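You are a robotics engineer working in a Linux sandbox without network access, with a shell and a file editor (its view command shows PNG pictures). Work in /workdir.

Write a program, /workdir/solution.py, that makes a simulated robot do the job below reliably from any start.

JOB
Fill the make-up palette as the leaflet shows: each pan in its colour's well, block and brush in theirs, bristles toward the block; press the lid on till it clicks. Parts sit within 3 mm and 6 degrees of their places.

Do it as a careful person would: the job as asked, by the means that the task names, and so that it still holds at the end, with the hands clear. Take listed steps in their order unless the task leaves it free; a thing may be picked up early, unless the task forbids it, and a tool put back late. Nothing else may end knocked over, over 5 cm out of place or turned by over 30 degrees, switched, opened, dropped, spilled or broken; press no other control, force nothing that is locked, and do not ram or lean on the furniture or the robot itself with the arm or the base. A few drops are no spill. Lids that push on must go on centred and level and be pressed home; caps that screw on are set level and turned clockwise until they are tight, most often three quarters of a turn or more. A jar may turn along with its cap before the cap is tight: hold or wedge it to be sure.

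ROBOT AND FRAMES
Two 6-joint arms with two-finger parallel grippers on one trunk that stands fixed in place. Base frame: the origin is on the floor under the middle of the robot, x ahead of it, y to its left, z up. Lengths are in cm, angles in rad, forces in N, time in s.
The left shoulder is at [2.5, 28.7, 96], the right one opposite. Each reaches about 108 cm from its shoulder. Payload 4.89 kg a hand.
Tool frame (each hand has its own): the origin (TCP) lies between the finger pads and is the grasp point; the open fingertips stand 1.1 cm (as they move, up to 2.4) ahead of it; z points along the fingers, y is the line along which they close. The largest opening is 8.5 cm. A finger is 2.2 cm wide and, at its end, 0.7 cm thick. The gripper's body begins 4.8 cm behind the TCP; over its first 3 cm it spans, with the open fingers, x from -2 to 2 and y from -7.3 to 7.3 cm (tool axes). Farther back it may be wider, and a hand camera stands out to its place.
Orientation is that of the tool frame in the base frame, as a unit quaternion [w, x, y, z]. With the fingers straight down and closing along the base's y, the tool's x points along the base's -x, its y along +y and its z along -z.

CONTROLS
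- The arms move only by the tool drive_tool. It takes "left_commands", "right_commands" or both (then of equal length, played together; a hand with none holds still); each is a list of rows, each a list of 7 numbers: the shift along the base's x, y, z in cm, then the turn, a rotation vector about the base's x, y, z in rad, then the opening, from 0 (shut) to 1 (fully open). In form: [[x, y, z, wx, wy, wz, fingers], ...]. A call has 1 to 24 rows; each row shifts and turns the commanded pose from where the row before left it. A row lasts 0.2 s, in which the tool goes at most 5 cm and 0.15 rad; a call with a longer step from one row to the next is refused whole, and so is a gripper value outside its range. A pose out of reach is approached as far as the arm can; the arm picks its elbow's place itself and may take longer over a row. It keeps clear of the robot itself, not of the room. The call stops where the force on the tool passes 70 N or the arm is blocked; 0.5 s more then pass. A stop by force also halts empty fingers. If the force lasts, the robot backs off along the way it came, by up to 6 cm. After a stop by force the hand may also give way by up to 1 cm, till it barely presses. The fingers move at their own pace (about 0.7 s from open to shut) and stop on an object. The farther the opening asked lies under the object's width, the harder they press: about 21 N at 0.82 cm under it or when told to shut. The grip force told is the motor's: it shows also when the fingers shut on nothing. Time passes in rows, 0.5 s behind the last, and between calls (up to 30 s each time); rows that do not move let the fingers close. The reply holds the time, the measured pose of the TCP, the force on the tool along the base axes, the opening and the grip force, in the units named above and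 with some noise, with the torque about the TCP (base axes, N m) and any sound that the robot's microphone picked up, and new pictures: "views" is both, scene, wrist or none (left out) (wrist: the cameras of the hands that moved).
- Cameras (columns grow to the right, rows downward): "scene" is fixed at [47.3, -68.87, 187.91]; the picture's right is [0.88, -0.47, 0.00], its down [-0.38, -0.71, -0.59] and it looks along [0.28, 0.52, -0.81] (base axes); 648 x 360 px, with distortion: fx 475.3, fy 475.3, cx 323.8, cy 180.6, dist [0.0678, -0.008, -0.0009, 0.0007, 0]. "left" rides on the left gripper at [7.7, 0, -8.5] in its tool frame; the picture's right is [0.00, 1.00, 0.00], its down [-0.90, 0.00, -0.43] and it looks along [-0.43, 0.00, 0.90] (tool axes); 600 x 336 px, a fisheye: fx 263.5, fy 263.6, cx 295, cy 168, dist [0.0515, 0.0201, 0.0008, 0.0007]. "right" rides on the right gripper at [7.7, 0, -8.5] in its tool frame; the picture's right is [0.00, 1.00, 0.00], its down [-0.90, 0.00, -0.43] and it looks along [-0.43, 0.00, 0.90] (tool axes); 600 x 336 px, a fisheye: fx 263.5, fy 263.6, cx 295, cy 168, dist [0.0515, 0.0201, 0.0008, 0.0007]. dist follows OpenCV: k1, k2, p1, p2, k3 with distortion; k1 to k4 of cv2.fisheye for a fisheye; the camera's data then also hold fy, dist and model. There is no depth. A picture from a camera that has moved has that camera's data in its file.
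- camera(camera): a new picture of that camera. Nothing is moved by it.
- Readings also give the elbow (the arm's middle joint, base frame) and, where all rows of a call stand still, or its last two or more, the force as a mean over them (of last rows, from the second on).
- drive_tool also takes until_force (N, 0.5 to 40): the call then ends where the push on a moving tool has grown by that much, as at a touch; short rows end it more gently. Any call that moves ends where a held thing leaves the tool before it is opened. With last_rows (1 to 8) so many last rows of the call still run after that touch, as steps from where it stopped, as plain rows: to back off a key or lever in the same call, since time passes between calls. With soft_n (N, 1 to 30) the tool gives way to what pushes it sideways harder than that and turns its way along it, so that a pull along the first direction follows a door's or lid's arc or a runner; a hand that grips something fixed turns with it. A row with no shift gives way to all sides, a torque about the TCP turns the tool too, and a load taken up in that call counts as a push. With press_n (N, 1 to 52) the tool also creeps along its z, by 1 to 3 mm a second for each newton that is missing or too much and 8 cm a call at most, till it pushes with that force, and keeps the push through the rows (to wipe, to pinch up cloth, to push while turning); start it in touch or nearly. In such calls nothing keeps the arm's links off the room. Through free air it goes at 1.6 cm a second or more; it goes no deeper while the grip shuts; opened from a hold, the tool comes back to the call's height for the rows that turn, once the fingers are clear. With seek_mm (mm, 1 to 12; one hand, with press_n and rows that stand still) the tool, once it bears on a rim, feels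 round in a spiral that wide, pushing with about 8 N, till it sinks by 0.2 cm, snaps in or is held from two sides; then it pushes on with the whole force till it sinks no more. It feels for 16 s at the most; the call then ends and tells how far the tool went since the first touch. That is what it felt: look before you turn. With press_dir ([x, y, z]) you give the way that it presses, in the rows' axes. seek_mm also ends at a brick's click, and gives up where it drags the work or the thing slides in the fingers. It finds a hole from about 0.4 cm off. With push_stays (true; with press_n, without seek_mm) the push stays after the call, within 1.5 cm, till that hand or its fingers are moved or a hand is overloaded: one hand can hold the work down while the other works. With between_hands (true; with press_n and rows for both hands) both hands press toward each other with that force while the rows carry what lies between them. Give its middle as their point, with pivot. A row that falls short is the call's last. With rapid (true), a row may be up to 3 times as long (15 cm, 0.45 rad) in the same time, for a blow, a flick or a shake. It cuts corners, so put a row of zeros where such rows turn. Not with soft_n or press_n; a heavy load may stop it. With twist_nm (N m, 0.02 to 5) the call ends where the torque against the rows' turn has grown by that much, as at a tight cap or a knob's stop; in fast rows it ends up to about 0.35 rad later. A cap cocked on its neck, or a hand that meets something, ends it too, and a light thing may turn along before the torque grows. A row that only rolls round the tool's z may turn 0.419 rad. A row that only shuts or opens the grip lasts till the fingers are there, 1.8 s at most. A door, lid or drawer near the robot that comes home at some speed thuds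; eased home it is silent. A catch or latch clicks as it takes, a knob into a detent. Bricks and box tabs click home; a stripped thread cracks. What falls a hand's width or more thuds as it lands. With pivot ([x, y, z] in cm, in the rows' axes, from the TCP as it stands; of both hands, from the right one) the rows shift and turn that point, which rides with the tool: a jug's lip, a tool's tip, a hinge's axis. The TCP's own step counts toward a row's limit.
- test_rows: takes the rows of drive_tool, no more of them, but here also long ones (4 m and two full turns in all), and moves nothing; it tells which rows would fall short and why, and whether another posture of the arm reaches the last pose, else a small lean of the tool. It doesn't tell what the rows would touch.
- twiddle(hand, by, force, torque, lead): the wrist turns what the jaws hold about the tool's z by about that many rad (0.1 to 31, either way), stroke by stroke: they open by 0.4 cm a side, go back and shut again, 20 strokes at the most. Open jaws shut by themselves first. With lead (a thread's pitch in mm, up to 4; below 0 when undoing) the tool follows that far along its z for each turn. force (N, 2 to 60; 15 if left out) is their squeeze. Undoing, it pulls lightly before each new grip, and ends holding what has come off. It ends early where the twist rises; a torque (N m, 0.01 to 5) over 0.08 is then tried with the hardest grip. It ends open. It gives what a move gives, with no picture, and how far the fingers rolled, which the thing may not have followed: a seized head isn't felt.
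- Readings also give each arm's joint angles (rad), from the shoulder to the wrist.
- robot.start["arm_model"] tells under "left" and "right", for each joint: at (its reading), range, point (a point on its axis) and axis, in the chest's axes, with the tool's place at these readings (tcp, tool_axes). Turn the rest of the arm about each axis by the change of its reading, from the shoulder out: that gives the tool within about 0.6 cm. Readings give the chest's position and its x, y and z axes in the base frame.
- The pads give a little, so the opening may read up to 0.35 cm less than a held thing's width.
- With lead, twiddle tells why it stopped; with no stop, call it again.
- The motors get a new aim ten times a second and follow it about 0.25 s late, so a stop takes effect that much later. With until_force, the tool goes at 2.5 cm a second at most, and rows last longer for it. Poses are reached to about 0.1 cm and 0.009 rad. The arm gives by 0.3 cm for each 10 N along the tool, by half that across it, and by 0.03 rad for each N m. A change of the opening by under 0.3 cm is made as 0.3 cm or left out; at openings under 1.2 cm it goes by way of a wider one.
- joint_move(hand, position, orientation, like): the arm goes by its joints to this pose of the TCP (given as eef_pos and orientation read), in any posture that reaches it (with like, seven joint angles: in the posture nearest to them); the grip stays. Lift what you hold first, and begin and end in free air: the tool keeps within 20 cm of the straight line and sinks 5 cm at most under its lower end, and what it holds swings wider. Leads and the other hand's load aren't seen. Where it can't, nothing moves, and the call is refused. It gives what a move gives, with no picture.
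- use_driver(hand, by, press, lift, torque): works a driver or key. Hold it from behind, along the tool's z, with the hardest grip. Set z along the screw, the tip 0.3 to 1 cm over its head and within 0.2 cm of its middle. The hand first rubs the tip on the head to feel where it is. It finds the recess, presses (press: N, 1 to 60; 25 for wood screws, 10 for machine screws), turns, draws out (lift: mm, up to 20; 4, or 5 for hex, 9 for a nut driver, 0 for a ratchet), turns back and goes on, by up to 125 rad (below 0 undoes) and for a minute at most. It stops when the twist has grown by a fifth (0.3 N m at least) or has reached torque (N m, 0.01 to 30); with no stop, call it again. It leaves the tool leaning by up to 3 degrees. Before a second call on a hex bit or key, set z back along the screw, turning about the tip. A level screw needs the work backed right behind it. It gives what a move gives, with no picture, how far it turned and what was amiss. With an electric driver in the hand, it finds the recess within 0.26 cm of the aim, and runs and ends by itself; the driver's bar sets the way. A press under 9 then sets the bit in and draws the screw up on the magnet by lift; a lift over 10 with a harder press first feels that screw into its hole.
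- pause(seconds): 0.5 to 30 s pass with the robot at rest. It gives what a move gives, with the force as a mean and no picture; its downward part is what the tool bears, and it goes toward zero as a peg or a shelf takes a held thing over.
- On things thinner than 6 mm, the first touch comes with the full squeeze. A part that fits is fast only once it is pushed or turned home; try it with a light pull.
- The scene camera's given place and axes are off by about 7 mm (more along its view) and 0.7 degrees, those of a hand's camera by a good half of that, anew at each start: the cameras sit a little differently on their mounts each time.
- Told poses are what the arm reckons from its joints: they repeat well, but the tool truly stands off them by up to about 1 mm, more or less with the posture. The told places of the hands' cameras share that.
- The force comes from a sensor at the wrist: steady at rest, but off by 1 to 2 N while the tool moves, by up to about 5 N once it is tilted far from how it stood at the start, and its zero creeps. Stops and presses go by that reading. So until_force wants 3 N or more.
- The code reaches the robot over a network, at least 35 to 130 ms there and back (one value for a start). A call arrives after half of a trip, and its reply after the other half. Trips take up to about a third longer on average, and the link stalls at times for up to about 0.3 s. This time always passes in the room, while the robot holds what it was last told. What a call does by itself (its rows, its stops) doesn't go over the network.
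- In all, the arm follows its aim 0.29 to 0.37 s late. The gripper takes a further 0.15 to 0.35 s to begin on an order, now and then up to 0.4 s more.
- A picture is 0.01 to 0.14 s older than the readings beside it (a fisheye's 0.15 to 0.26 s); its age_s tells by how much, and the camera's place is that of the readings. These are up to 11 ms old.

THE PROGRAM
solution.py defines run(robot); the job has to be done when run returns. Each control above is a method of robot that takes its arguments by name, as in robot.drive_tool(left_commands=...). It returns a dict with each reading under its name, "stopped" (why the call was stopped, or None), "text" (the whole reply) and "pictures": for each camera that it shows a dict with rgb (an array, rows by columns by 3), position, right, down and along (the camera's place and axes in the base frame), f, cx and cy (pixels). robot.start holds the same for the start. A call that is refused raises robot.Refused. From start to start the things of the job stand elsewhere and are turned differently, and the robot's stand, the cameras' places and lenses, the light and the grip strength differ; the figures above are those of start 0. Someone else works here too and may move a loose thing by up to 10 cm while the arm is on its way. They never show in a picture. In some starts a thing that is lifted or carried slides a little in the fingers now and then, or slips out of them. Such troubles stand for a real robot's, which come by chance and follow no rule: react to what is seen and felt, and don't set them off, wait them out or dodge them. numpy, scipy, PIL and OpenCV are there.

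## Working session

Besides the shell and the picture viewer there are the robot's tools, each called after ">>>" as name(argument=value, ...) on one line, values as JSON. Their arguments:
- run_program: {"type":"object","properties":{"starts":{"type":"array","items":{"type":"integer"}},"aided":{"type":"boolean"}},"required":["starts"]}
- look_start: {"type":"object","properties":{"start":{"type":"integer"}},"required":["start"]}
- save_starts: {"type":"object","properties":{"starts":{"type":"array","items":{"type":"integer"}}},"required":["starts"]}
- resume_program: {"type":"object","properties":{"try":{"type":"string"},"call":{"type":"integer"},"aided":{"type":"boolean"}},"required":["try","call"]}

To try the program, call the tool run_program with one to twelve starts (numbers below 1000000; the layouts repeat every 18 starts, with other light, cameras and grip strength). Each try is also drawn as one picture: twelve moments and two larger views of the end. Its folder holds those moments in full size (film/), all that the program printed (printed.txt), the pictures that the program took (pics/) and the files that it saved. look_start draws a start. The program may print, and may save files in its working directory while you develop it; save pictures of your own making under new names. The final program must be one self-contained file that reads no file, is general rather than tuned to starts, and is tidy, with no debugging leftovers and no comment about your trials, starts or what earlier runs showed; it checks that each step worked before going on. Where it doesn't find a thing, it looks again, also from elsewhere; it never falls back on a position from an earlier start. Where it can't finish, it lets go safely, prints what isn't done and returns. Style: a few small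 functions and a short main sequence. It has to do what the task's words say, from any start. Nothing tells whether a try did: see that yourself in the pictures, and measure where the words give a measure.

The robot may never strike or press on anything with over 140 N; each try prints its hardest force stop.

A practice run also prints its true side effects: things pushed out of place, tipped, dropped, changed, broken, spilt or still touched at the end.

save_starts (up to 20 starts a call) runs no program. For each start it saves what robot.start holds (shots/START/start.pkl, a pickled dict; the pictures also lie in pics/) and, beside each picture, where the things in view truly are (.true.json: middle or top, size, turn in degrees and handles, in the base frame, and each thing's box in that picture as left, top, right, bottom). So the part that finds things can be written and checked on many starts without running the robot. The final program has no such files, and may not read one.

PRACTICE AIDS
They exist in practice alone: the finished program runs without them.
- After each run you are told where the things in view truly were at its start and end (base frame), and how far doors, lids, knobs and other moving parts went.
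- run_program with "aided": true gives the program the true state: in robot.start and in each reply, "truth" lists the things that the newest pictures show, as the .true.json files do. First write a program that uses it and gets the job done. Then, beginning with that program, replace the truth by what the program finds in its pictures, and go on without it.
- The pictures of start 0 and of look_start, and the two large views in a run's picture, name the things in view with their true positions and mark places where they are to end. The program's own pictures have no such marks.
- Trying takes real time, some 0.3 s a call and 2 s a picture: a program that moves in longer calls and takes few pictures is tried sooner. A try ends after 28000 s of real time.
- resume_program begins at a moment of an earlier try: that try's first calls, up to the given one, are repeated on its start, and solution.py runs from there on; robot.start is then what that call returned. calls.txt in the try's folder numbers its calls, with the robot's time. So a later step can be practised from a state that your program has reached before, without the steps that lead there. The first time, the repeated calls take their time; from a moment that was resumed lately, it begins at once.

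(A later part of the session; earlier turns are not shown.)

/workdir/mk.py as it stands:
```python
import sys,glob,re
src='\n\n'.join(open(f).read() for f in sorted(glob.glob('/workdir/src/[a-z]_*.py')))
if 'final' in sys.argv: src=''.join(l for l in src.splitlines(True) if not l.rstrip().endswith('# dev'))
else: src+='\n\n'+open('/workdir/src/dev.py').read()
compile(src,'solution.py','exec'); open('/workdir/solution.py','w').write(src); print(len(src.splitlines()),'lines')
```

```bash
cd /workdir/src; python3 mk.py final; cat /workdir/solution.py | sed -n 1,560p
```

```text
"""Fill the make-up palette as its leaflet shows and press the lid on.

Lengths are in cm and angles in degrees. A pose is a 4x4 matrix; a thing's own
frame has its origin in the middle of its underside.
"""
import itertools
from collections import Counter, defaultdict, namedtuple
from contextlib import suppress
from functools import cache

import cv2
import numpy as np
from scipy.ndimage import gaussian_filter1d, grey_closing, maximum_filter, minimum_filter
from scipy.optimize import least_squares
from scipy.spatial.transform import Rotation

# ----------------------------------------------------------------- the things

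LEAFLET_ROWS = (('black', 'brown', 'beige', 'white'),
                ('pink', 'red', 'orange', 'yellow'),
                ('purple', 'blue', 'teal', 'green'))
PANS = [name for row in LEAFLET_ROWS for name in row]
PARTS = PANS + ['brush', 'block']
TRAYS = ['left tray', 'right tray']
TUMBLED = UPTURNED, STANDING = ['upturned pan', 'standing pan']
LIKE_METAL = ['black', 'white']  # what a pan's bare underside looks like from aside and from above
SIZE = {**dict.fromkeys(PANS + [UPTURNED], (2.8, 2.8, 1.3)), **dict.fromkeys(TRAYS, (16, 24, 1.27)),
        STANDING: (1.3, 2.8, 2.8), 'block': (4, 4, 1.5), 'brush': (5, 1, 1.2),
        'case': (24.4, 15.2, 1.2), 'lid': (24.4, 15.2, 2.4)}
PLATE_TOP, PLATE_HALF, WELL_FLOOR, WELL_PLAY = 1.2, (11.85, 7.27), 0.7, 0.07
# Places in the case's frame: x, y, z and yaw. The brush's bristles point along its own x.
SEAT = {name: (3.8 - 4.4 * i, 4.4 - 4.4 * j, WELL_FLOOR, 0)
        for j, row in enumerate(LEAFLET_ROWS) for i, name in enumerate(row)}
SEAT.update(block=(8.6, 3.8, WELL_FLOOR, 0), brush=(8.6, -3.42, PLATE_TOP, 90), lid=(0, 0, 0.8, 0))
SAME_AFTER = {**dict.fromkeys(PANS + ['block', UPTURNED], 90), 'lid': 180, 'brush': 360, STANDING: 360}
PEGS, PEG_HALF, PEG_TOP = list(itertools.product((7.9, 9.3), (-1.3, -4.7))), (0.3, 0.3), 2.0
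# How far above its place a thing stops if it misses the opening.
RIM = {**dict.fromkeys(PANS + ['block'], PLATE_TOP - WELL_FLOOR), 'brush': PEG_TOP - PLATE_TOP, 'lid': 0.5}
BRISTLE_TIP = 4.7
HANDLE_HALF, HANDLE_TOP = (2.5, 0.5), 3.75
TRAY_FLOOR, TRAY_WALL = 0.4, 0.4
WALLS = [wall for side in (-1, 1)
         for wall in (((side * 7.8, 0), (TRAY_WALL, 22, 1.27)), ((0, side * 11.8), (14, TRAY_WALL, 1.27)))]
LEAFLET_HALF_WIDTH, LEAFLET_LEAN = 21, 20
USUAL_TABLE = 74.0

# Red, green and blue as a share of the case's light plate.
COLOUR = {'black': (0.30, 0.31, 0.32), 'brown': (0.54, 0.39, 0.31), 'beige': (0.88, 0.76, 0.62),
          'white': (1.10, 1.14, 1.15), 'pink': (1.04, 0.74, 0.89), 'red': (0.86, 0.34, 0.37),
          'orange': (1.03, 0.63, 0.34), 'yellow': (0.96, 0.84, 0.30), 'purple': (0.64, 0.46, 0.88),
          'blue': (0.35, 0.50, 0.91), 'teal': (0.31, 0.69, 0.70), 'green': (0.43, 0.80, 0.46),
          'block': (1.05, 0.99, 0.86), 'bristles': (0.76, 0.55, 0.37), 'handle': (0.41, 0.34, 0.41),
          **dict.fromkeys(TUMBLED, (0.9, 0.9, 0.9))}


# ------------------------------------------------------------------- geometry

def turn(axis, angle):
    return Rotation.from_euler(axis, angle, degrees=True).as_matrix()


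def frame(place=(0, 0, 0), axes=np.eye(3)):
    pose = np.eye(4)
    pose[:3, :3], pose[:3, 3] = axes, place
    return pose


def flat(x, y, z, yaw=0):
    return frame((x, y, z), turn('z', yaw))


def nudge(step):
    """The pose of a shift and a rotation vector."""
    return frame(step[:3], Rotation.from_rotvec(step[3:6]).as_matrix())


def apply(pose, points):
    return np.asarray(points, float) @ pose[:3, :3].T + pose[:3, 3]


def inverse(pose):
    return frame(-pose[:3, 3] @ pose[:3, :3], pose[:3, :3].T)


def yaw_of(pose):
    return np.degrees(np.arctan2(pose[1, 0] - pose[0, 1], pose[0, 0] + pose[1, 1]))


def lean_of(pose):
    return np.degrees(np.arccos(min(pose[2, 2], 1)))


def distance(one, other):
    """Between two poses, in plan."""
    return np.linalg.norm(one[:2, 3] - other[:2, 3])


def wrap(angle, period=360):
    return (angle + period / 2) % period - period / 2


def grid(half_x, half_y, step):
    """Points of a plane, as an array of rows (y) by columns (x) by 3."""
    nx, ny = round(half_x / step), round(half_y / step)
    x, y = np.meshgrid(np.arange(-nx, nx + 1) * step, np.arange(-ny, ny + 1) * step)
    return np.dstack([x, y, np.zeros_like(x)])


def outside(points, half, centre=(0, 0)):
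    """How far points lie outside a rectangle, in plan; negative within."""
    over = np.abs(points[..., :2] - centre) - half[:2]
    return np.linalg.norm(np.maximum(over, 0), axis=-1) + np.minimum(over.max(-1), 0)


def rectangle(centre, half, spacing, corner=0.3, sign=1):
    """Points along a level rectangle's sides, each with its outward normal: n by 6."""
    edges = []
    for across, side in itertools.product((0, 1), (-1, 1)):
        reach = half[1 - across] - corner
        for along in np.linspace(-reach, reach, max(2, round(2 * reach / spacing) + 1)):
            edge = np.r_[centre, 0., 0, 0]
            edge[across] += side * half[across]
            edge[1 - across] += along
            edge[3 + across] = side * sign
            edges.append(edge)
    return np.array(edges)


def tip_length(gap):
    """How far the fingertips stand ahead of the TCP."""
    return np.interp(gap, (2.8, 4.3, 6.5, 8.5), (2.37, 2.19, 1.75, 1.05))


# ------------------------------------------------------------------- pictures

class View:
    """A picture with its camera. `mount` is the error of the camera's seat, `white` the plate's colour."""

    def __init__(self, picture, mount=np.eye(4), white=200, tool=None, gap=0):
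        self.lens, self.mount, self.white, self.tool, self.gap = picture, mount, white, tool, gap
        self.rgb = picture['rgb'].astype(np.float32)
        self.told = frame(picture['position'], np.array([picture[k] for k in ('right', 'down', 'along')]).T)

    def eye(self):
        return (self.told @ self.mount)[:3, 3]

    def spot(self, height):
        """The point at this height that the camera looks at."""
        return self.eye() + self.told[:3, 2] * (height - self.eye()[2]) / self.told[2, 2]

    def pixels(self, points):
        x, y, z = np.moveaxis(apply(inverse(self.told @ self.mount), points), -1, 0)
        lens, k = self.lens, self.lens['dist']
        if lens.get('model') == 'fisheye':
            radius = np.hypot(x, y) + 1e-9
            angle = np.minimum(np.arctan2(radius, z), 1.5)
            scale = angle * np.polyval([*k[::-1], 1], angle ** 2) / radius
            u, v = x * scale, y * scale
        else:
            x, y = x / z, y / z
            square = x * x + y * y
            scale = np.polyval([k[4], k[1], k[0], 1], np.minimum(square, 2))
            u = x * scale + 2 * k[2] * x * y + k[3] * (square + 2 * x * x)
            v = y * scale + 2 * k[3] * x * y + k[2] * (square + 2 * y * y)
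        return np.stack([lens['f'] * u + lens['cx'], lens['fy'] * v + lens['cy']], -1)

    def sample(self, pixels):
        where = pixels.astype(np.float32).reshape(len(pixels), -1, 2)
        colours = cv2.remap(self.rgb, where, None, cv2.INTER_CUBIC, borderMode=cv2.BORDER_REPLICATE)
        return ((np.maximum(colours, 0) + 8) / self.white).astype(np.float32).reshape(*pixels.shape[:-1], 3)

    def colours(self, points):
        return self.sample(self.pixels(points))

    def sees(self, points):
        """Which points lie in the picture and not behind the camera's own fingers."""
        pixels, size = self.pixels(points), np.array(self.rgb.shape[1::-1])
        seen = ((pixels > 3) & (pixels < size - 4)).all(-1) & (np.linalg.norm(pixels - size / 2, axis=-1) < 305)
        if self.tool is None:
            return seen
        eye = apply(inverse(self.tool), self.eye())
        ray = apply(inverse(self.tool), points) - eye
        for face in (1.2, -1.2):
            share = (face - eye[0]) / np.minimum(ray[..., 0], -1e-6)
            side = np.abs(eye[1] + share * ray[..., 1]) - self.gap / 2
            back = tip_length(self.gap) + 0.15 - eye[2] - share * ray[..., 2]
            finger = (back > 0) & (side > -0.15) & (side < 1.1 + 0.35 * back)
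            seen &= ~((share < 1) & (finger | (back > np.where(side < 0, 4.4, 3.7))))
        return seen


def likeness(colours, name, richer=0.3):
    """From 1 for a named colour in any usual light to 0 for another one. Cameras differ in saturation by `richer`."""
    change, tint = np.log(colours / COLOUR[name]), np.log(COLOUR[name]) - np.log(COLOUR[name]).mean()
    shade = change.mean(-1)
    hue = change - shade[..., None]
    excused = (richer * hue @ tint) ** 2 / (richer ** 2 * tint @ tint + 0.09 ** 2)
    return np.exp(-0.5 * (((hue ** 2).sum(-1) - excused) / 0.09 ** 2 + (shade / 0.5) ** 2))


def colour_name(colour):
    return max(PANS, key=lambda name: likeness(colour, name))


def warmth(colours):
    """About 0 on white things and 1 on the wooden table."""
    return np.log(colours[..., 0] / colours[..., 2]) / 0.4


# -------------------------------------------------------------- fitting edges
# Each of the first functions turns colour profiles, taken across an edge from
# within, into a signal that rises where the edge lies.

def darker(profiles):
    return -profiles.mean(-1)


def lighter(profiles):
    return np.minimum(profiles.mean(-1), 0.6)


def warmer(profiles):
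    return 0.3 * np.clip(warmth(profiles), 0, 1)


def dark_line(profiles):
    shade = np.log(profiles.mean(-1))
    return 0.25 * np.cumsum(np.maximum(grey_closing(shade, (1, 29)) - shade, 0), axis=1)


def leaving(colour):
    """The edge of a face of this colour, whatever lies beyond it."""
    def signal(profiles):
        shaded = 0.4 * colour + 0.6 * profiles[:, :profiles.shape[1] // 3].mean(1, keepdims=True)
        change = np.log((profiles + 0.15) / (shaded + 0.15))
        return 0.3 * np.tanh(np.linalg.norm(change - 0.4 * change.mean(-1, keepdims=True), axis=-1) / 0.36)
    return signal


def find_edges(view, pose, edges, signal, reach):
    """Look up to `reach` to either side of a model's edge points for the edge in the picture.

    Gives the model's points that were found, their pixels and the edge's normals there.
    """
    points, normals = apply(pose, edges[:, :3]), edges[:, 3:] @ pose[:3, :3].T
    at = view.pixels(points)
    along = view.pixels(points + 0.01 * np.cross(pose[:3, 2], normals)) - at
    along /= np.linalg.norm(along, axis=1, keepdims=True) + 1e-12
    across = along[:, ::-1] * (1, -1)
    scale = ((view.pixels(points + 0.01 * normals) - at) * across).sum(1) / 0.01
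    across *= np.sign(scale)[:, None]
    limit = np.clip(reach * np.abs(scale), 2, 25)
    steps = np.arange(-limit.max() - 5, limit.max() + 5, 0.25)
    lines = at[:, None] + steps[:, None] * across[:, None]
    profiles = sum(view.sample(lines + k * along[:, None]) for k in (-1.5, 0, 1.5)) / 3
    slope = 4 * gaussian_filter1d(signal(profiles), 2.0, axis=1, order=1)
    peaks = (slope == maximum_filter(slope, (1, 5))) & (np.abs(steps) <= limit[:, None])
    best, rows = np.where(peaks, slope, 0).argmax(1).clip(1, len(steps) - 2), np.arange(len(at))
    before, top, after = (slope[rows, best + k] for k in (-1, 0, 1))
    offset = steps[best] + 0.125 * (before - after) / np.minimum(before - 2 * top + after, -1e-6)
    good = peaks[rows, best] & (top > 0.012) & view.sees(points)
    return edges[good, :3], (at + offset[:, None] * across)[good], across[good]


def misfit(view, pose, found):
    """How far, in pixels, the found edges lie outside the model's."""
    points, pixels, normals = found
    return ((pixels - view.pixels(apply(pose, points))) * normals).sum(1)


LEVEL = np.array([1, 1, 0, 0, 0, 0.3])
SPACE = np.array([1, 1, 1, 0.3, 0.3, 0.3])
UNROLLED = np.array([1, 1, 1, 0, 0.3, 0.3])
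BY_SIDES = np.array([0.2, 0.06, 0.03, 0.003, 0.02, 0.003])
BY_ENDS = np.array([0.06, 0.2, 0.03, 0.02, 0.003, 0.02])


def fit(views, guess, model, reaches, doubt=LEVEL):
    """Move a model until its edges lie on the pictures'. Gives its pose and the share that fits.

    `model(view, pose)` lists edges with their signals. `doubt` is how far the guess may be off in
    its three shifts and three turns (rad). Blur makes all edges seem a little farther in or out;
    that much is fitted along.
    """
    x = np.zeros(7)
    for reach in reaches:
        pose = guess @ nudge(x[:6] * doubt)
        wanted = [(view, edges, signal) for view in views for edges, signal in model(view, pose)]
        found = [(view, find_edges(view, pose, edges, signal, reach)) for view, edges, signal in wanted]

        def errors(x):
            return np.concatenate([misfit(view, guess @ nudge(x[:6] * doubt), hits) - x[6] for view, hits in found])

        x = least_squares(lambda x: np.r_[soften(errors(x), 0.4 + 3 * reach), x], x).x
    pose = guess @ nudge(x[:6] * doubt)
    visible = sum(max(view.sees(apply(pose, edges[:, :3])).sum(), 0.3 * len(edges)) for view, edges, _ in wanted)
    return pose, (np.abs(errors(x)) < 1.2).sum() / visible


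def soften(errors, scale):
    """Residuals whose squares grow only slowly beyond `scale`, so that strays count little."""
    return np.sign(errors) * scale * np.sqrt(np.log1p((errors / scale) ** 2))


# --------------------------------------------------------------------- models

def silhouette(view, pose, half, bottom, top, spacing, corner):
    """A box's outline: the foot of the sides that face the camera and the top of the others."""
    edges = rectangle((0, 0, top), half, spacing, corner)
    edges[((apply(inverse(pose), view.eye()) - edges[:, :3]) * edges[:, 3:]).sum(1) > 0, 2] = bottom
    return edges


def face_colour(view, pose, name):
    length, width, height = SIZE[name]
    return np.median(view.colours(apply(pose, grid(length / 4, width / 4, 0.1) + (0, 0, height))), axis=(0, 1))


def top_model(name):
    """The flat top of a pan, however it lies, or of the block with its rounded edges."""
    half, top = np.array(SIZE[name]) / 2, SIZE[name][2]
    if name == 'block':
        edges = rectangle((0, 0, top - 0.08), half - 0.1, 0.25, corner=0.5)
    else:
        edges = rectangle((0, 0, top), half - (0.05 if name in TUMBLED else 0.085), 0.2)
    return lambda view, pose: [(edges, leaving(face_colour(view, pose, name)))]


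def brush_model(view, pose):
    """The dark handle; at the bristles' end the ferrule hides its foot."""
    edges = silhouette(view, pose, (2.48, 0.48), 0.05, 1.15, 0.2, 0.2)
    edges[(edges[:, 3] > 0) & (edges[:, 2] < 1), 2] = 1
    return [(edges, lighter)]


def lid_model(view, pose):
    return [(rectangle((0, 0, 0.1), (12.15, 7.55), 0.4, 1.3), dark_line),
            (silhouette(view, pose, HANDLE_HALF, 2.45, HANDLE_TOP - 0.05, 0.15, 0.25), lighter)]


def tray_model(view, pose):
    return [(silhouette(view, pose, (8, 12), 0.3, 1.2, 0.5, 1.8), warmer)]


def case_model(filled=()):
    """The light plate's outline and its empty wells."""
    edges = [rectangle((0, 0, PLATE_TOP), PLATE_HALF, 0.6, corner=1.2)]
    for name in PANS + ['block']:
        if name not in filled:
            half = (SIZE[name][0] + WELL_PLAY) / 2
            edges.append(rectangle((*SEAT[name][:2], PLATE_TOP), (half, half), 0.5, corner=0.4, sign=-1))
    return lambda view, pose: [(np.vstack(edges), darker)]


def seated_pans(view, pose):
    """The tops of the pans in view; they stand in for the wells of a full case."""
    return [(edges + (*SEAT[name][:3], 0, 0, 0), signal) for name in PANS if view.sees(apply(pose, SEAT[name][:3]))
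            for edges, signal in MODEL[name](view, pose @ flat(*SEAT[name]))]


def held_model(name):
    """Between the fingers a top's sides lie in shade, so the outline of the side toward the camera stands in."""
    def model(view, pose):
        (rim, top), = MODEL[name](view, pose)
        half, near = SIZE[name][0] / 2, np.sign(apply(inverse(pose), view.eye())[0])
        flanks = np.array([(near * (half - 0.1), side * view.gap / 2, z, 0, side, 0)
                           for side in (-1, 1) for z in np.linspace(0.25, 0.9, 7)])
        if name == 'brush':
            ends = rim[(rim[:, 0] * near > 2.1) | (rim[:, 3] != 0)]
            return [(rim if view.gap > 2 else np.vstack([ends, flanks]), top)]
        front = leaving(np.median(view.colours(apply(pose, grid(0, 0.9, 0.2) + (near * half, 0, 0.45))), axis=(0, 1)))
        if name != 'block':
            return [(rim[rim[:, 3] != 0], top), (flanks, front)]
        foot = rectangle((0, 0, 0.06), (half - 0.06, half), 0.2, 0.6)
        return [(rim[rim[:, 3] == -near], top), (np.vstack([foot[foot[:, 3] == near], flanks]), front)]
    return lid_model if name == 'lid' else model


def unhidden(model, boxes):
    """A model without the edges that lie behind these boxes, each given as pose and size."""
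    def shown(view, points):
        free = np.ones(len(points), bool)
        for pose, size in boxes:
            start, eye = apply(inverse(pose), points), apply(inverse(pose), view.eye())
            shares = (np.array([[(-0.5, -0.5, 0)], [(0.5, 0.5, 1)]]) * size - start) / (eye - start + 1e-9)
            free &= np.maximum(shares.min(0).max(1), 0) >= shares.max(0).min(1)
        return free

    return lambda view, pose: [(rest, signal) for edges, signal in model(view, pose)
                               if len(rest := edges[shown(view, apply(pose, edges[:, :3]))])]


MODEL = {**{name: top_model(name) for name in PANS + TUMBLED + ['block']}, **dict.fromkeys(TRAYS, tray_model),
         'brush': brush_model, 'lid': lid_model}


# ------------------------------------------------------------------ searching

def plane(centre, half, height, step):
    return grid(*half, step) + (*centre[:2], height)


def spun(image, yaw, flags=0):
    """A map of the table turned about its middle."""
    size = np.array(image.shape[1::-1])
    spin = cv2.getRotationMatrix2D(tuple((size - 1) / 2), float(yaw), 1)
    return cv2.warpAffine(image, spin, tuple(size), flags=cv2.INTER_LINEAR | flags, borderMode=cv2.BORDER_REPLICATE)


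def search(views, points, skip, maps, patterns, yaws, height):
    """Slide and turn patterns over a level plane as the views show it. Gives the best score and pose.

    `maps(colours)` gives one map for each of `patterns(local points)`. A pattern is a pair of masks:
    where its map should be high and where low. `skip` marks points that belong to other things.
    `height` is that of the plane above the thing's underside.
    """
    step = points[0, 1, 0] - points[0, 0, 0]
    seen = [view.sees(points) & ~skip for view in views]
    layers = sum(np.array(maps(view.colours(points))) * mask for view, mask in zip(views, seen))
    layers, known = np.float32(layers / np.maximum(sum(seen), 1)), np.float32(sum(seen) > 0)
    around = grid(23, 23, step)
    radius = np.linalg.norm(around[np.any(patterns(around), axis=(0, 1))], axis=-1).max()
    kernels = [[np.float32(mask / mask.sum()) for mask in masks] for masks in patterns(grid(radius, radius, step))]

    def mean(layer, kernel):
        total, share = (cv2.filter2D(image, -1, kernel, borderType=cv2.BORDER_CONSTANT) for image in (layer, known))
        return total / np.maximum(share, 1e-3), share

    best = -1, None
    for yaw in yaws:
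        score = 1
        for layer, pair in zip(layers, kernels):
            (high, share), (low, other) = (mean(layer, spun(kernel, -yaw)) for kernel in pair)
            score = score * np.maximum(high - low, 0) * np.clip(np.minimum(share, other) / 0.8, 0, 1) ** 2
        if score.max() > best[0]:
            best = score.max(), flat(*points.reshape(-1, 3)[score.argmax()] - (0, 0, height), yaw)
    return best


def search_case(view, points, yaws):
    """The best match of the light plate with its dark wells and rim, as score and pose."""
    step = points[0, 1, 0] - points[0, 0, 0]
    shade, seen = view.colours(points).min(-1), view.sees(points)
    shade[~seen] = np.median(shade)
    shade -= cv2.GaussianBlur(shade, (0, 0), 3 / step)
    local = grid(14.5, 14.5, step)
    rim = outside(local, PLATE_HALF)
    wells = np.min([outside(local, np.array(SIZE[name]) / 2, SEAT[name][:2]) for name in PANS + ['block']], axis=0)
    plate, inside = cv2.GaussianBlur(np.float32((rim < 0) & (wells > 0)), (0, 0), 1), rim < 0.3
    pattern, best = (plate - plate[inside].mean()) * inside, (-1, None)
    for yaw in yaws:
        match, energy = (cv2.filter2D(image, -1, spun(np.float32(kernel), -yaw), borderType=cv2.BORDER_CONSTANT)
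                         for image, kernel in ((shade, pattern), (shade ** 2, inside)))
        score = match / np.sqrt((energy + 0.003 * inside.sum()) * (pattern ** 2).sum())
        if score.max() > best[0]:
            best = score.max(), flat(*points.reshape(-1, 3)[score.argmax()] - (0, 0, PLATE_TOP), yaw)
    return best


def wood(colours):
    return np.clip(warmth(colours), 0, 1)


def search_tray(views, points, skip):
    def patterns(local):
        rim = outside(local, (8, 12))
        return [((rim > 0) & (rim < 1.5), (rim < 0) & (rim > -1.5))]

    return search(views, points, skip, lambda colours: [wood(colours)], patterns, range(-90, 90, 3), 1.0)


def search_leaflet(views, points, skip):
    """The leaflet's foot is a long line with wood before it and beside both ends. Its x points back."""
    def patterns(local):
        back, along = local[..., 0], local[..., 1]
        front, foot, span = np.abs(back + 0.6) < 0.6, np.abs(back - 0.6) < 0.6, np.abs(along) < LEAFLET_HALF_WIDTH
        ends = [np.abs(along - side * LEAFLET_HALF_WIDTH) < 2 for side in (-1, 1)]
        return [(front & span, foot & span)] + [(foot & end & ~span, foot & end & span) for end in ends]

    score, pose = search(views, points, skip, lambda colours: [wood(colours)] * 3, patterns, range(-20, 21), 0)
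    return score ** (1 / 3), pose


def darkness(colours):
    """How much darker than their surroundings narrow things are; glints on them don't count."""
    shade = minimum_filter(np.log(colours.mean(-1)), 3)
    return np.clip(grey_closing(shade, 17) - shade, 0, 0.8)


def search_brush(views, points, skip):
    def patterns(local):
        handle, tuft = outside(local, (2.4, 0.45)), outside(local, (0.5, 0.35), (BRISTLE_TIP - 0.6, 0))
        return [(handle < 0, (handle > 0.6) & (handle < 1.4)), (tuft < 0, (tuft > 0.4) & (tuft < 1))]

    return search(views, points, skip, lambda colours: [darkness(colours), likeness(colours, 'bristles', 0)],
                  patterns, range(-180, 180, 8), mark('brush'))


def search_lid(views, points, skip):
    """The clear lid is found by its purple handle."""
    def patterns(local):
        handle = outside(local, HANDLE_HALF)
        return [(handle < 0, (handle > 0.6) & (handle < 1.6))] * 2

    return search(views, points, skip, lambda colours: [darkness(colours), likeness(colours, 'handle')],
                  patterns, range(-90, 90, 3), mark('lid'))


def oblongness(shade, size):
    """High in the middle of an upright rectangle, of so many rows and columns, with four edges and a plain inside."""
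    inner, sides = tuple(round(0.68 * count) for count in size[::-1]), []
    for axis in (0, 1):
        length = round(0.75 * size[1 - axis])
        mean = cv2.blur(shade, (1, length) if axis else (length, 1))
        slope = np.linalg.norm(np.roll(mean, 1, axis) - np.roll(mean, -1, axis), axis=-1)
        slope = maximum_filter(slope, (1, 3) if axis else (3, 1))
        sides += [np.roll(slope, side * round(size[axis] / 2), axis) for side in (-1, 1)]
    edge = 4 / sum(1 / (side + 1e-3) for side in sides)
    spread = np.sqrt(np.maximum(cv2.blur(shade ** 2, inner) - cv2.blur(shade, inner) ** 2, 0).sum(-1))
    return edge / (edge + 0.1 + 2 * spread)


def search_tops(views, points, skip, names):
    """For each of these things of one size: the two best rectangles of its colour, as name, score and pose."""
    length, width, height = SIZE[names[0]]
    size = [round(0.96 * side / (points[0, 1, 0] - points[0, 0, 0])) for side in (width, length)]
    yaws, scores, face, count = np.arange(-45, 45 if length == width else 135, 6), 0, 1e-3, 1e-3
    for view in views:
        colours = view.colours(points)
        whole = cv2.blur(np.float32(view.sees(points)), (size[0],) * 2, borderType=cv2.BORDER_CONSTANT) > 0.97
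        shade = np.log(colours + 0.06)
        maps = [spun(oblongness(spun(shade, yaw), size), yaw, cv2.WARP_INVERSE_MAP) for yaw in yaws]
        scores += whole * np.array(maps)
        face, count = face + whole[..., None] * cv2.blur(colours, (size[1] // 2,) * 2), count + whole
    best = scores.max(0) / np.maximum(count, 0.75 * len(views)) * ~skip
    for name in names:
        score = best * np.sqrt(likeness(face / count[..., None], name))
        for _ in range(2):
            peak = np.unravel_index(score.argmax(), score.shape)
            yield name, score[peak], flat(*points[peak] - (0, 0, height), yaws[scores[:, peak[0], peak[1]].argmax()])
            score[np.abs(points - points[peak]).max(-1) < 2.2] = 0


def candidates(views, centre, half, names, skip):
    """Likely places of things that lie on a level plane about `centre`, as name, score and pose."""
    for size in dict.fromkeys(SIZE[name] for name in names):
        group = [name for name in names if SIZE[name] == size]
        finder = {'brush': search_brush, 'lid': search_lid}.get(group[0])
        points = plane(centre, half, centre[2] + mark(group[0]), 0.2 if finder else 0.1)
        if finder:
            score, pose = finder(views, points, skip(points))
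            yield group[0], 2 * score, pose
        else:
            yield from search_tops(views, points, skip(points), group)


def mark(name):
    """The height of what a search goes by: the brush's middle, the lid's handle and the others' top."""
    return {'brush': SIZE['brush'][2] / 2, 'lid': HANDLE_TOP - 0.3}.get(name, SIZE[name][2])
python3.13: can't open file '/workdir/src/mk.py': [Errno 2] No such file or directory
```

```bash
cd /workdir; ls | head -120; cat mk.py; cat ed.py
```

```text
built.py
cal0.py
data
e1.py
e2.py
e3.py
e4.py
e5.py
e6.py
e7.py
e8.py
ed.py
geo.py
lg.py
lib0.py
lib1.py
lint.py
m1.py
m2.py
m3.py
mk.py
pics
rp.py
runs
shots
solution.py
src
src_013
src_014
src_016
src_017
src_019
src_020
src_024
start0
sv.py
t1.py
t10.py
t11.py
t12.py
t13.py
t14.py
t15.py
t16.py
t17.py
t18.py
t19.py
t2.py
t20.py
t21.py
t22.py
t23.py
t24.py
t25.py
t26.py
t27.py
t28.py
t29.py
t3.py
t30.py
t31.py
t32.py
t33.py
t34.py
t35.py
t36.py
t37.py
t38.py
t39.py
t4.py
t40.py
t41.py
t42.py
t43.py
t44.py
t45.py
t46.py
t47.py
t48.py
t49.py
t5.py
t50.py
t51.py
t52.py
t53.py
t54.py
t55.py
t56.py
t57.py
t58.py
t59.py
t6.py
t60.py
t61.py
t62.py
t63.py
t64.py
t65.py
t66.py
t67.py
t68.py
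t69.py
t7.py
t70.py
t8.py
t9.py
tl.py
tmp
vw.py
import sys,glob,re
src='\n\n'.join(open(f).read() for f in sorted(glob.glob('/workdir/src/[a-z]_*.py')))
if 'final' in sys.argv: src=''.join(l for l in src.splitlines(True) if not l.rstrip().endswith('# dev'))
else: src+='\n\n'+open('/workdir/src/dev.py').read()
compile(src,'solution.py','exec'); open('/workdir/solution.py','w').write(src); print(len(src.splitlines()),'lines')
def sub(f,a,b):
    s=open('src/'+f).read(); assert s.count(a)==1,(f,a,s.count(a)); open('src/'+f,'w').write(s.replace(a,b))
def between(f,a,b,new):
    s=open('src/'+f).read(); i=s.index(a); j=s.index(b,i) if b else len(s); open('src/'+f,'w').write(s[:i]+new+s[j:])
```

```bash
cd /workdir/src; cat c_scene.py d_arm.py
```

```text
# ---------------------------------------------------------------- the table top

class Scene:
    """Where each thing was last seen, and what is already in its place."""

    def __init__(self):
        self.height, self.poses, self.sightings, self.seated = USUAL_TABLE, {}, {}, set()
        self.spots = np.zeros((0, 3))  # bare places on the table
        self.traces = {}  # for each thing that a hand went for: the places where it may have been left
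        self.toppled = {}  # for things that aren't upright: the shape they now have
        self.askew = set()  # things that were found lying across others

    def shape(self, name):
        return self.toppled.get(name, name)

    def seat(self, name):
        return self.poses['case'] @ flat(*SEAT[name])

    def missing(self):
        return [name for name in PARTS if name not in self.seated]

    def on_case(self, name):
        """Whether a thing lies on the case, wholly or in part, without being in its place."""
        under = grid(*np.array(SIZE[name][:2]) / 2, 0.5)
        loose = name in self.poses and name not in self.seated
        return loose and self.within(apply(self.poses[name], under), ['case'], -0.2).any()

    def roof(self):
        """A height that nothing but the leaflet stands above."""
        lid = self.poses.get('lid', flat(0, 0, self.height))
        return apply(lid, grid(12, 7.5, 1.5) + (0, 0, HANDLE_TOP))[..., 2].max()

    def off_seat(self, name, pose):
        """How far (cm) and by what angle a pose is from the thing's place."""
        offset = inverse(self.seat(name)) @ pose
        return np.linalg.norm(offset[:3, 3]), max(abs(wrap(yaw_of(offset), SAME_AFTER[name])), lean_of(offset))

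    def within(self, points, names, margin=0.0):
        hit = np.zeros(points.shape[:-1], bool)
        for name in self.poses.keys() & names:
            local = apply(inverse(self.poses[name]), points)
            if name == 'leaflet':
                hit |= (local[..., 0] > 0.5) & (np.abs(local[..., 1]) < LEAFLET_HALF_WIDTH + 0.3 * local[..., 0] - 1)
            else:
                hit |= outside(local, np.array(SIZE[name]) / 2) < margin
        return hit

    def support(self, point):
        """The height of what a part lies on there."""
        for names, rise in ((TRAYS, TRAY_FLOOR), (['lid'], SIZE['lid'][2])):
            if self.within(point, names):
                return self.height + rise
        return self.height

    def model(self, name, load=()):
        """A thing's edges without those that the seated parts, the trays' walls or the hand's load hide."""
        if name == 'case':
            parts = [(self.seat(part), np.add(SIZE[part], 0.1)) for part in self.seated - {'lid'}]
            plate = unhidden(case_model(self.seated), parts + list(load))
            return plate if self.missing() else lambda view, pose: plate(view, pose) + seated_pans(view, pose)
        walls = [(self.poses[tray] @ flat(*place, 0), size)
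                 for tray in self.poses.keys() & TRAYS for place, size in WALLS]
        return unhidden(MODEL[name], walls) if name == 'brush' else MODEL[name]

    def obstacles(self, name, points):
        """How far points are from one thing. Heights are better known than places, so they count more."""
        pose = self.seat(name) if name in self.seated else self.poses[name]
        local = apply(inverse(pose), points)
        if name == 'leaflet':
            front = local[:, 2] * np.tan(np.radians(LEAFLET_LEAN)) - local[:, 0]
            return np.maximum(front, np.abs(local[:, 1]) - LEAFLET_HALF_WIDTH) - 0.3

        def box(half, top, centre=(0, 0)):
            return np.maximum(outside(local, half, centre), 3 * (local[:, 2] - top))

        half, top = np.array(SIZE[name]) / 2, SIZE[name][2]
        if name in TRAYS:
            rim = outside(local, half - 1.5) - 1.5
            wall = np.maximum(np.abs(rim + TRAY_WALL / 2) - TRAY_WALL / 2, 3 * (local[:, 2] - top))
            return np.minimum(wall, box(half, TRAY_FLOOR - 0.1))
        if name == 'case':
            return np.min([box(half, top - 0.15)] + [box(PEG_HALF, PEG_TOP, peg) for peg in PEGS], axis=0)
        if name == 'lid':
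            return np.minimum(box(half, top), box(HANDLE_HALF, HANDLE_TOP))
        if name == 'brush':
            return box((BRISTLE_TIP / 2 + half[0] / 2, half[1]), top, (BRISTLE_TIP / 2 - half[0] / 2, 0))
        return box(half, top)

    def clearance(self, points, but=None):
        """The least distance from points to the table or to anything on it, except one thing."""
        gaps = [self.obstacles(name, points).min() for name in self.poses if name != but]
        return min(gaps + [3 * (points[:, 2].min() - self.height + 0.1)])

    def find_fixtures(self, views):
        """The leaflet, the trays and the bare spots of table where a thing can be put down."""
        case = self.poses['case'][:3, 3]

        def area(shift, half, height, step=0.25):
            points = plane(case + (*shift, 0), half, self.height + height, step)
            return points, self.within(points, ['case'], 0.3)

        self.keep('leaflet', *search_leaflet(views, *area((12, 0), (14, 45), 0)), least=0.25)
        for name, side in zip(TRAYS, (1, -1)):
            score, pose = search_tray(views, *area((-3, 28 * side), (30, 27), 1))
            self.keep(name, score, fit(views, pose, tray_model, (0.8, 0.4, 0.2))[0], least=0.4)
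        points, _ = area((-10, 0), (24, 45), 0, 1)
        bare = np.any([(np.abs(warmth(view.colours(points)) - 1.05) < 0.45) & view.sees(points) for view in views], 0)
        self.spots = points[::2, ::2][minimum_filter(bare, 11, mode='constant')[::2, ::2]]

    def keep(self, name, score, pose, least):
        log('keep', name, f'{score:.2f}', pstr(pose), terr(name, pose))  # dev
        if score >= least:
            self.poses[name] = pose
        return score >= least

    def find_lid(self, views):
        """Tells whether one of the views shows the lid lying flat on the table."""
        for view in views:
            (_, _, pose), = candidates([view], view.spot(self.height), (20, 29), ['lid'], self.off_table)
            pose, share = fit([view], pose, lid_model, (1, 0.5, 0.3, 0.15))
            if self.keep('lid', share, pose, least=0.7):
                return True
        return False

    def off_table(self, points):
        return self.within(points, ['leaflet', 'case'])

    def fallen_fits(self, views, centre, shape):
        """Search about a point at all heights and leans. Gives the poses that fit the views, each with its share."""
        def skip(points):
            low = points[0, 0, 2] < self.height + 2.7
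            return self.within(points, ['leaflet']) | self.within(points, self.seated, -0.8) & low

        least, enough, doubt = (0.1, 0.5, UNROLLED) if shape == 'brush' else (0.2, 0.68, SPACE)
        reaches = (1.2, 0.8) * (shape == 'lid') + (0.6, 0.4, 0.2, 0.1)
        sightings = [sighting for rise in np.arange(0, 2.9, 0.4)
                     for sighting in candidates(views, (*centre[:2], self.height + rise), (11, 11), [shape], skip)]
        for _, score, guess in sorted(sightings, key=lambda sighting: -sighting[1])[:8]:
            for start in leanings(shape, guess) if score > least else ():
                pose, share = fit(views, start, MODEL[shape], reaches, doubt)
                if share > enough and self.believable(shape, pose, views):
                    yield share, pose

    def find_fallen(self, views, centre, name):
        """Note how a thing lies near a point, upright or not. Tells whether it was found."""
        shapes = [name] + TUMBLED if name in PANS else [name]
        fits = [(share + 0.3 * (shape == UPTURNED and name in LIKE_METAL), shape, pose)
                for shape in shapes for share, pose in self.fallen_fits(views, centre, shape)]
        for share, shape, pose in sorted(fits, key=lambda f: -f[0])[:1] + [f for k in {f[1] for f in fits} for f in [max((g for g in fits if g[1] == k), key=lambda g: g[0])] if len({f[1] for f in fits}) > 1]: log(' fallen', name, shape, f'{share:.2f}', pstr(pose), terr(name, pose @ flat(0, 0, SIZE[shape][2] / 2 - SIZE[name][2] / 2)))  # dev
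        if not fits:
            return False
        _, shape, pose = max(fits, key=lambda result: result[0])
        for other in self.missing() + [name]:
            if other == name or other in self.poses and distance(self.poses[other], pose) < 1:
                self.forget(other)
        easier_turned = pose[2, 0] < 0 if lean_of(pose) > 12 else pose[0, 0] > 0
        self.poses[shape] = pose @ flat(0, 0, 0, 180 * (shape == STANDING and easier_turned))
        if shape != name:
            self.toppled[name] = shape
        if lean_of(pose) > 12 or self.on_case(shape):
            self.askew.add(shape)
        return True

    def believable(self, shape, pose, views):
        """Whether a thing can lie like this, and the views have its colours there."""
        top = apply(pose, (0, 0, SIZE[shape][2]))
        lowest = self.height + SIZE[shape][2] + WELL_FLOOR * self.within(top, ['case'], -0.8) - 0.35
        if top[2] < lowest or lean_of(pose) > 48 or shape == 'lid':
            return top[2] > lowest and lean_of(pose) < 48
        showing = [view for view in views if view.sees(top) and shows(view, pose, shape)]
        return len(showing) >= 2 and (shape not in TUMBLED or shiny(showing, pose, shape))

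    def rest(self, name, view, pose):
        """Slide a pose along the line of sight until the part lies on what is beneath it."""
        point = apply(pose, (0, 0, mark(name)))
        ray = (view.eye() - point) / (view.eye() - point)[2]
        return flat(*ray * (self.support(point) - pose[2, 3])) @ pose

    def find_parts(self, views, half, names):
        """Note where the views show these parts, up to `half` from their middles. Gives the scores of those shown."""
        sighted = {name: [] for name in names}
        for view in views:
            centre = view.spot(self.height + TRAY_FLOOR / 2)
            for name, score, pose in candidates([view], centre, half, names, self.off_table):
                if score > 0.15:
                    pose, share = self.refit(name, view, self.rest(name, view, pose))
                    known = name in self.poses and distance(pose, self.poses[name]) < 1.5
                    score *= share * plainness(view, pose, name) * (0.3 if wooden(view, pose, name) else 1)
                    sighted[name].append((score + 0.15 * known, view, pose))
        found = {}
        for name, sightings in sighted.items():
            score, _, pose = max(sightings, key=lambda sighting: sighting[0], default=(0, 0, 0))
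            if score > (0.35 if name in self.poses or name == 'white' else 0.2):
                self.note(name, pose, [view for _, view, other in sightings if distance(other, pose) < 1.5])
                found[name] = score
            log(' part', name, f'{score:.2f}', *((pstr(self.poses[name]), terr(name, self.poses[name])) if name in found else ('-',)))  # dev
            DEV['score'] = {**DEV.get('score', {}), name: score}  # dev
        return found

    def refit(self, name, view, pose, load=()):
        """The better of two fits: one that looks far for the edges and one that doesn't stray to a neighbour's."""
        model = self.model(name, load)
        return max((fit([view], pose, model, reaches) for reaches in ((0.8, 0.4, 0.2, 0.1), (0.35, 0.2, 0.1))),
                   key=lambda result: result[1])

    def follow(self, name, view, load=()):
        """Refit a thing to a picture. Tells whether it is still about where it was."""
        pose, share = self.refit(name, view, self.poses[name], load)
        log(' follow', name, f'{share:.2f}', mstr(inverse(self.poses[name]) @ pose), terr(name, pose))  # dev
        found = share > {'lid': 0.55, 'brush': 0.4}.get(name, 0.7) and (name not in PARTS or shows(view, pose, name))
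        if found:
            self.poses[name] = pose
        return found

    def sits(self, name, views):
        """Whether pictures show a part in its place. Where a pale part's edges aren't clear, what was felt counts."""
        doubt = LEVEL if len(views) == 1 else UNROLLED if name == 'brush' else SPACE
        pose, share = fit(views, self.seat(name), MODEL[name], (0.4, 0.2, 0.1), doubt)
        off, angle = self.off_seat(name, pose)
        log(' sits', name, f'{share:.2f} {off:.2f} {angle:.1f}', [int(shows(v, self.seat(name), name)) for v in views], mstr(inverse(self.seat(name)) @ pose), terr(name, self.seat(name)))  # dev
        close = off < {'block': 0.5, 'brush': 0.25}.get(name, 0.33) and angle < 6.5
        placed = close if share > 0.6 else name in self.seated - {'brush'}
        return placed and any(shows(view, self.seat(name), name) for view in views)

    def note(self, name, pose, views):
        """Fit a part to these views and to earlier ones; two of them tell whether it lies flat."""
        earlier = self.sightings.get(name, []) if name in self.poses and distance(pose, self.poses[name]) < 1.5 else []
        self.sightings[name] = (earlier + views)[-3:]
        self.poses[name] = pose
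        if len(self.sightings[name]) > 1:
            free, share = fit(self.sightings[name], pose, MODEL[name], (0.6, 0.4, 0.2, 0.1), SPACE)
            otherwise = lean_of(free) > 12 or abs(free[2, 3] - pose[2, 3]) > 1
            if share > 0.8 and name != 'brush' and otherwise and free[2, 3] > self.height - 0.3:
                self.poses[name] = free

    def forget(self, name):
        for key in (name, self.toppled.pop(name, name)):
            self.poses.pop(key, None)
            self.sightings.pop(key, None)
            self.seated.discard(key)
            self.askew.discard(key)


def plainness(view, pose, name):
    """The share of a pan's or the block's top that has one colour, shading aside; an empty well has a dot in it."""
    if name == 'brush':
        return float(shows(view, pose, name))
    if name in PANS and colour_name(face_colour(view, pose, name)) != name:
        return 0
    points = grid(*0.36 * np.array(SIZE[name][:2]), 0.1).reshape(-1, 3) + (0, 0, SIZE[name][2])
    face = np.log(view.colours(apply(pose, points)))
    face -= points @ np.linalg.lstsq(points, face, rcond=None)[0]
    return np.mean(np.abs(face - np.median(face, axis=0)).max(-1) < 0.33) ** 2


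def wooden(view, pose, name):
    """Whether what looks like the beige pan or the block is bare table, which is a little greener."""
    red, green, blue = face_colour(view, pose, name)
    return name in ('beige', 'block') and green ** 2 > 1.16 * red * blue


def shiny(views, pose, name):
    """Whether a top is bare metal, which is bright from above and dull from aside."""
    shades = [face_colour(view, pose, name).mean() for view in views]
    return max(shades) > 1.38 * min(shades)


def shows(view, pose, name):
    """Whether a picture has the part's colours at this pose; for the brush, a dark handle and a golden ferrule."""
    if name == 'brush':
        handle = view.colours(apply(pose, grid(2, 0.45, 0.15) + (0, 0, 0.9)))
        ferrule = view.colours(apply(pose, grid(0.6, 0, 0.1) + (3.3, 0, 0.8)))
        dark = np.percentile(handle.mean(-1), 15) < 0.55 and np.median(warmth(handle)) < 0.7
        return dark and warmth(ferrule).max() > 1.3
    return plainness(view, pose, name) > 0.62 and likeness(face_colour(view, pose, name), name) > 0.08
# ------------------------------------------------------------------- the arms

DOWN = turn('y', 180)
FULL_OPENING = 8.52
HEADROOM = 1.25


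class Trouble(Exception):
    """A step didn't work as meant."""


def tool_axes(yaw, tilt, roll=0):
    """Fingers down; tilted, they point along `yaw` and the camera sinks."""
    return turn('ZYX', (yaw, -tilt, roll)) @ DOWN


@cache
def hand_points(gap):
    """Points on the fingers, the knuckles, the body and the camera, in the tool frame."""
    tip, sides = tip_length(gap), (-1, 1)
    fingers = [(x, side * (gap / 2 + share * thick), tip - back)
               for back, thick in ((0, 0.7), (0.4, 0.8), (0.8, 0.9), (1.4, 1.1), (3, 1.7), (4.5, 3.2))
               for x in np.linspace(-1.1, 1.1, 5) for share in (0, 0.5, 1) for side in sides]
    knuckles = [(2 * x, side * (6.35 + 0.11 * gap), z) for x in sides for side in sides for z in (-5.5, -7.8)]
    body = [(4.2 * np.cos(a), 4.2 * np.sin(a), z) for a in np.arange(8) * np.pi / 4 for z in (-7, -14, -22)]
    camera = [(x, y, -7.3) for x in (6, 9.5) for y in (-2, 0, 2)]
    return np.array(fingers + knuckles + body + camera)


def raised(pose, by):
    return flat(0, 0, by) @ pose


class Arm:
    def __init__(self, robot, side, scene):
        self.robot, self.side, self.scene = robot, side, scene
        self.reading, self.opening, self.partner = robot.start, 1.0, None
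        self.mount, self.white, self.clicked = np.eye(4), 200, False
        self.camera = inverse(self.pose()) @ View(robot.start['pictures'][side]).told
        model = robot.start['arm_model'][side]
        points, axes = np.array(model['point']), np.array(model['axis'])

        def link(one, other, axis):
            return np.linalg.norm(np.cross(points[one] - points[other], axes[axis]))

        self.shoulder = points[0] + robot.start['chest position']
        self.span, self.wrist = link(3, 1, 1) + link(4, 3, 1), link(5, 6, 6)
        self.offset, self.hand = (points[5] - points[0]) @ axes[1], abs((model['tcp'] - points[5]) @ axes[6])
        self.outward = 1 if side == 'left' else -1

    def home(self):
        return frame((48, 42 * self.outward, self.scene.height + 22), DOWN)

    def pose(self):
        w, x, y, z = self.reading[self.side + '_orientation']
        return frame(self.reading[self.side + '_eef_pos'], Rotation.from_quat((x, y, z, w)).as_matrix())

    def gap(self):
        return self.reading[self.side + '_finger_gap']

    def holds(self, width):
        return width - 0.7 < self.gap() < width + 0.25 and self.reading[self.side + '_finger_force'] > 1

    def heading(self, pose):
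        x, y, _ = pose[:3, 3] - self.hand * pose[:3, 2] - self.shoulder
        return np.degrees(np.arctan2(y, x) - np.arcsin(self.offset / max(np.hypot(x, y), 20)))

    def reaches(self, pose):
        """Whether the arm gets there without stretching out fully, winding up its wrist or meeting the parked hand."""
        heading, back = self.heading(pose), pose @ flat(0, 0, -self.hand)
        elbow_axis = np.array([-np.sin(np.radians(heading)), np.cos(np.radians(heading)), 0])
        wrist = np.cross(pose[:3, 2], elbow_axis)
        arm = back[:3, 3] - self.wrist * wrist / np.linalg.norm(wrist) - self.offset * elbow_axis - self.shoulder
        winding = abs(wrap(yaw_of(pose @ frame(axes=DOWN)) - heading))
        return np.linalg.norm(arm) < self.span - 1.3 and winding < 150 and distance(back, self.partner.home()) > 24

    def angles(self, pose):
        """Yaw, tilt and roll, with the yaw counted the way that the wrist winds."""
        yaw, pitch, roll = Rotation.from_matrix(pose[:3, :3] @ DOWN).as_euler('ZYX', degrees=True)
        return np.array([self.heading(pose) + wrap(yaw - self.heading(pose)), -pitch, roll])

    def line(self, start, end, step=4.5):
        """Poses from one to another, a row apart."""
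        first, last = (np.r_[pose[:3, 3], self.angles(pose)] for pose in (start, end))
        count = int(max(np.linalg.norm((last - first)[:3]) / step, np.linalg.norm((last - first)[3:]) / 7.5)) + 1
        return [frame(row[:3], tool_axes(*row[3:])) for row in np.linspace(first, last, count + 1)[1:]]

    def drive(self, poses, rest=0, picture=False, **options):
        """Go through poses, a row each, then stand for `rest` rows. Gives why it stopped early, or None."""
        rows = []
        for before, after in zip([self.pose()] + poses, poses):
            spin = Rotation.from_matrix(after[:3, :3] @ before[:3, :3].T).as_rotvec()
            rows.append([*(after - before)[:3, 3].tolist(), *spin.tolist(), self.opening])
        rows += [[0, 0, 0, 0, 0, 0, self.opening]] * rest
        for first in range(0, len(rows), 24):
            if picture and first + 24 >= len(rows):
                options['views'] = 'wrist'
            try:
                self.reading = self.robot.drive_tool(**{self.side + '_commands': rows[first:first + 24]}, **options)
            except self.robot.Refused as refusal:
                raise Trouble(f'the {self.side} hand refused a move: {refusal}') from refusal
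            self.clicked |= any(sound in str(self.reading.get('heard')) for sound in ('click', 'snap'))
            if self.reading['stopped']:
                return self.reading['stopped']

    def set_gap(self, gap):
        self.opening = float(min(gap / FULL_OPENING, 1))
        self.drive([], rest=1)

    def view(self):
        return View(self.reading['pictures'][self.side], self.mount, self.white, self.pose(), self.gap())

    def lifted(self, pose, height):
        """The pose, raised if need be until the hand is that far above all things."""
        lowest = apply(pose, hand_points(self.gap()))[:, 2].min()
        return raised(pose, max(self.scene.roof() + height - lowest, 0))

    def route(self, goal, height):
        """Up, across and down; nearer to the robot where the leaflet is in the way."""
        start, hand = self.pose(), hand_points(max(self.gap(), self.opening * FULL_OPENING))
        ends = [self.lifted(pose, height) for pose in (start, goal)]
        for back in (0, 6, 12, 18):
            corners = [start, ends[0]] + [flat(-back, 0, 0) @ pose for pose in ends] + [ends[1], goal]
            poses = [pose for one, other in zip(corners, corners[1:]) if not np.allclose(one, other)
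                     for pose in self.line(one, other)]
            points = np.vstack([apply(pose, hand) for pose in poses + [goal]])
            clear = 'leaflet' not in self.scene.poses or self.scene.obstacles('leaflet', points).min() > 0
            if clear and all(self.reaches(pose) for pose in poses[1:-1]):
                break
        return poses

    def go(self, goal, height=HEADROOM, picture=False):
        self.partner.park()
        return self.travel(goal, height, picture)

    def travel(self, goal, height=HEADROOM, picture=False):
        """Go to a pose over everything on the table and check that the hand got there."""
        for _ in range(2):
            stopped = self.drive(self.route(goal, height), rest=3 * picture, picture=picture)
            if stopped:
                raise Trouble(f'the {self.side} hand was stopped: {stopped}')
            error = inverse(goal) @ self.pose()
            if np.linalg.norm(error[:3, 3]) < 0.5 and np.linalg.norm(error[:3, :3] - np.eye(3)) < 0.06:
                return self.view() if picture else None
            log('short', self.side, mstr(error), self.angles(goal).round(), goal[:3, 3].round(1))  # dev
        raise Trouble(f'the {self.side} hand fell short')

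    def vantage(self, point, away, yaw=0, tilt=0):
        """A free pose from which the camera looks at a point, as near to this yaw and tilt as there is."""
        hand = hand_points(FULL_OPENING)
        choices = itertools.product(range(-60, 61, 15), range(0, 50, 5), (0, 3, 6, 10))
        for swing, more, farther in sorted(choices, key=lambda choice: abs(choice[0]) / 2 + choice[1] + 2 * choice[2]):
            axes = tool_axes(yaw + swing, tilt + more)
            pose = frame(point - axes @ apply(self.camera, (0, 0, away + farther)), axes)
            points = apply(pose, hand)
            if self.reaches(pose) and points[:, 2].min() > self.scene.height + 4.2 and self.scene.clearance(points) > 1:
                return pose
        raise Trouble(f'the {self.side} hand has no view of {np.round(point[:2])}')

    def look(self, point, away, yaw=0, tilt=0):
        self.opening = 1.0
        return self.go(self.vantage(np.asarray(point), away, yaw, tilt), picture=True)

    def park(self):
        if distance(self.pose(), self.home()) > 3:
            self.travel(self.home())

    def lower(self, goal, force, step):
        """Move slowly to a pose. Tells whether the hand met something first."""
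        return bool(self.drive(self.line(self.pose(), goal, step), until_force=force))

    def rub(self, over, inner, outer):
        """From a touch, press lightly and go round a spiral about a pose, so that a held thing finds its opening."""
        centre = raised(over, self.pose()[2, 3] - over[2, 3] - 0.12)
        radii = np.sqrt(np.linspace(inner ** 2, outer ** 2, round(440 * (outer ** 2 - inner ** 2)) + 2))
        self.drive([centre] + [frame(turn('z', 4500 * r)[:, 0] * r) @ centre for r in radii] + [centre])
```

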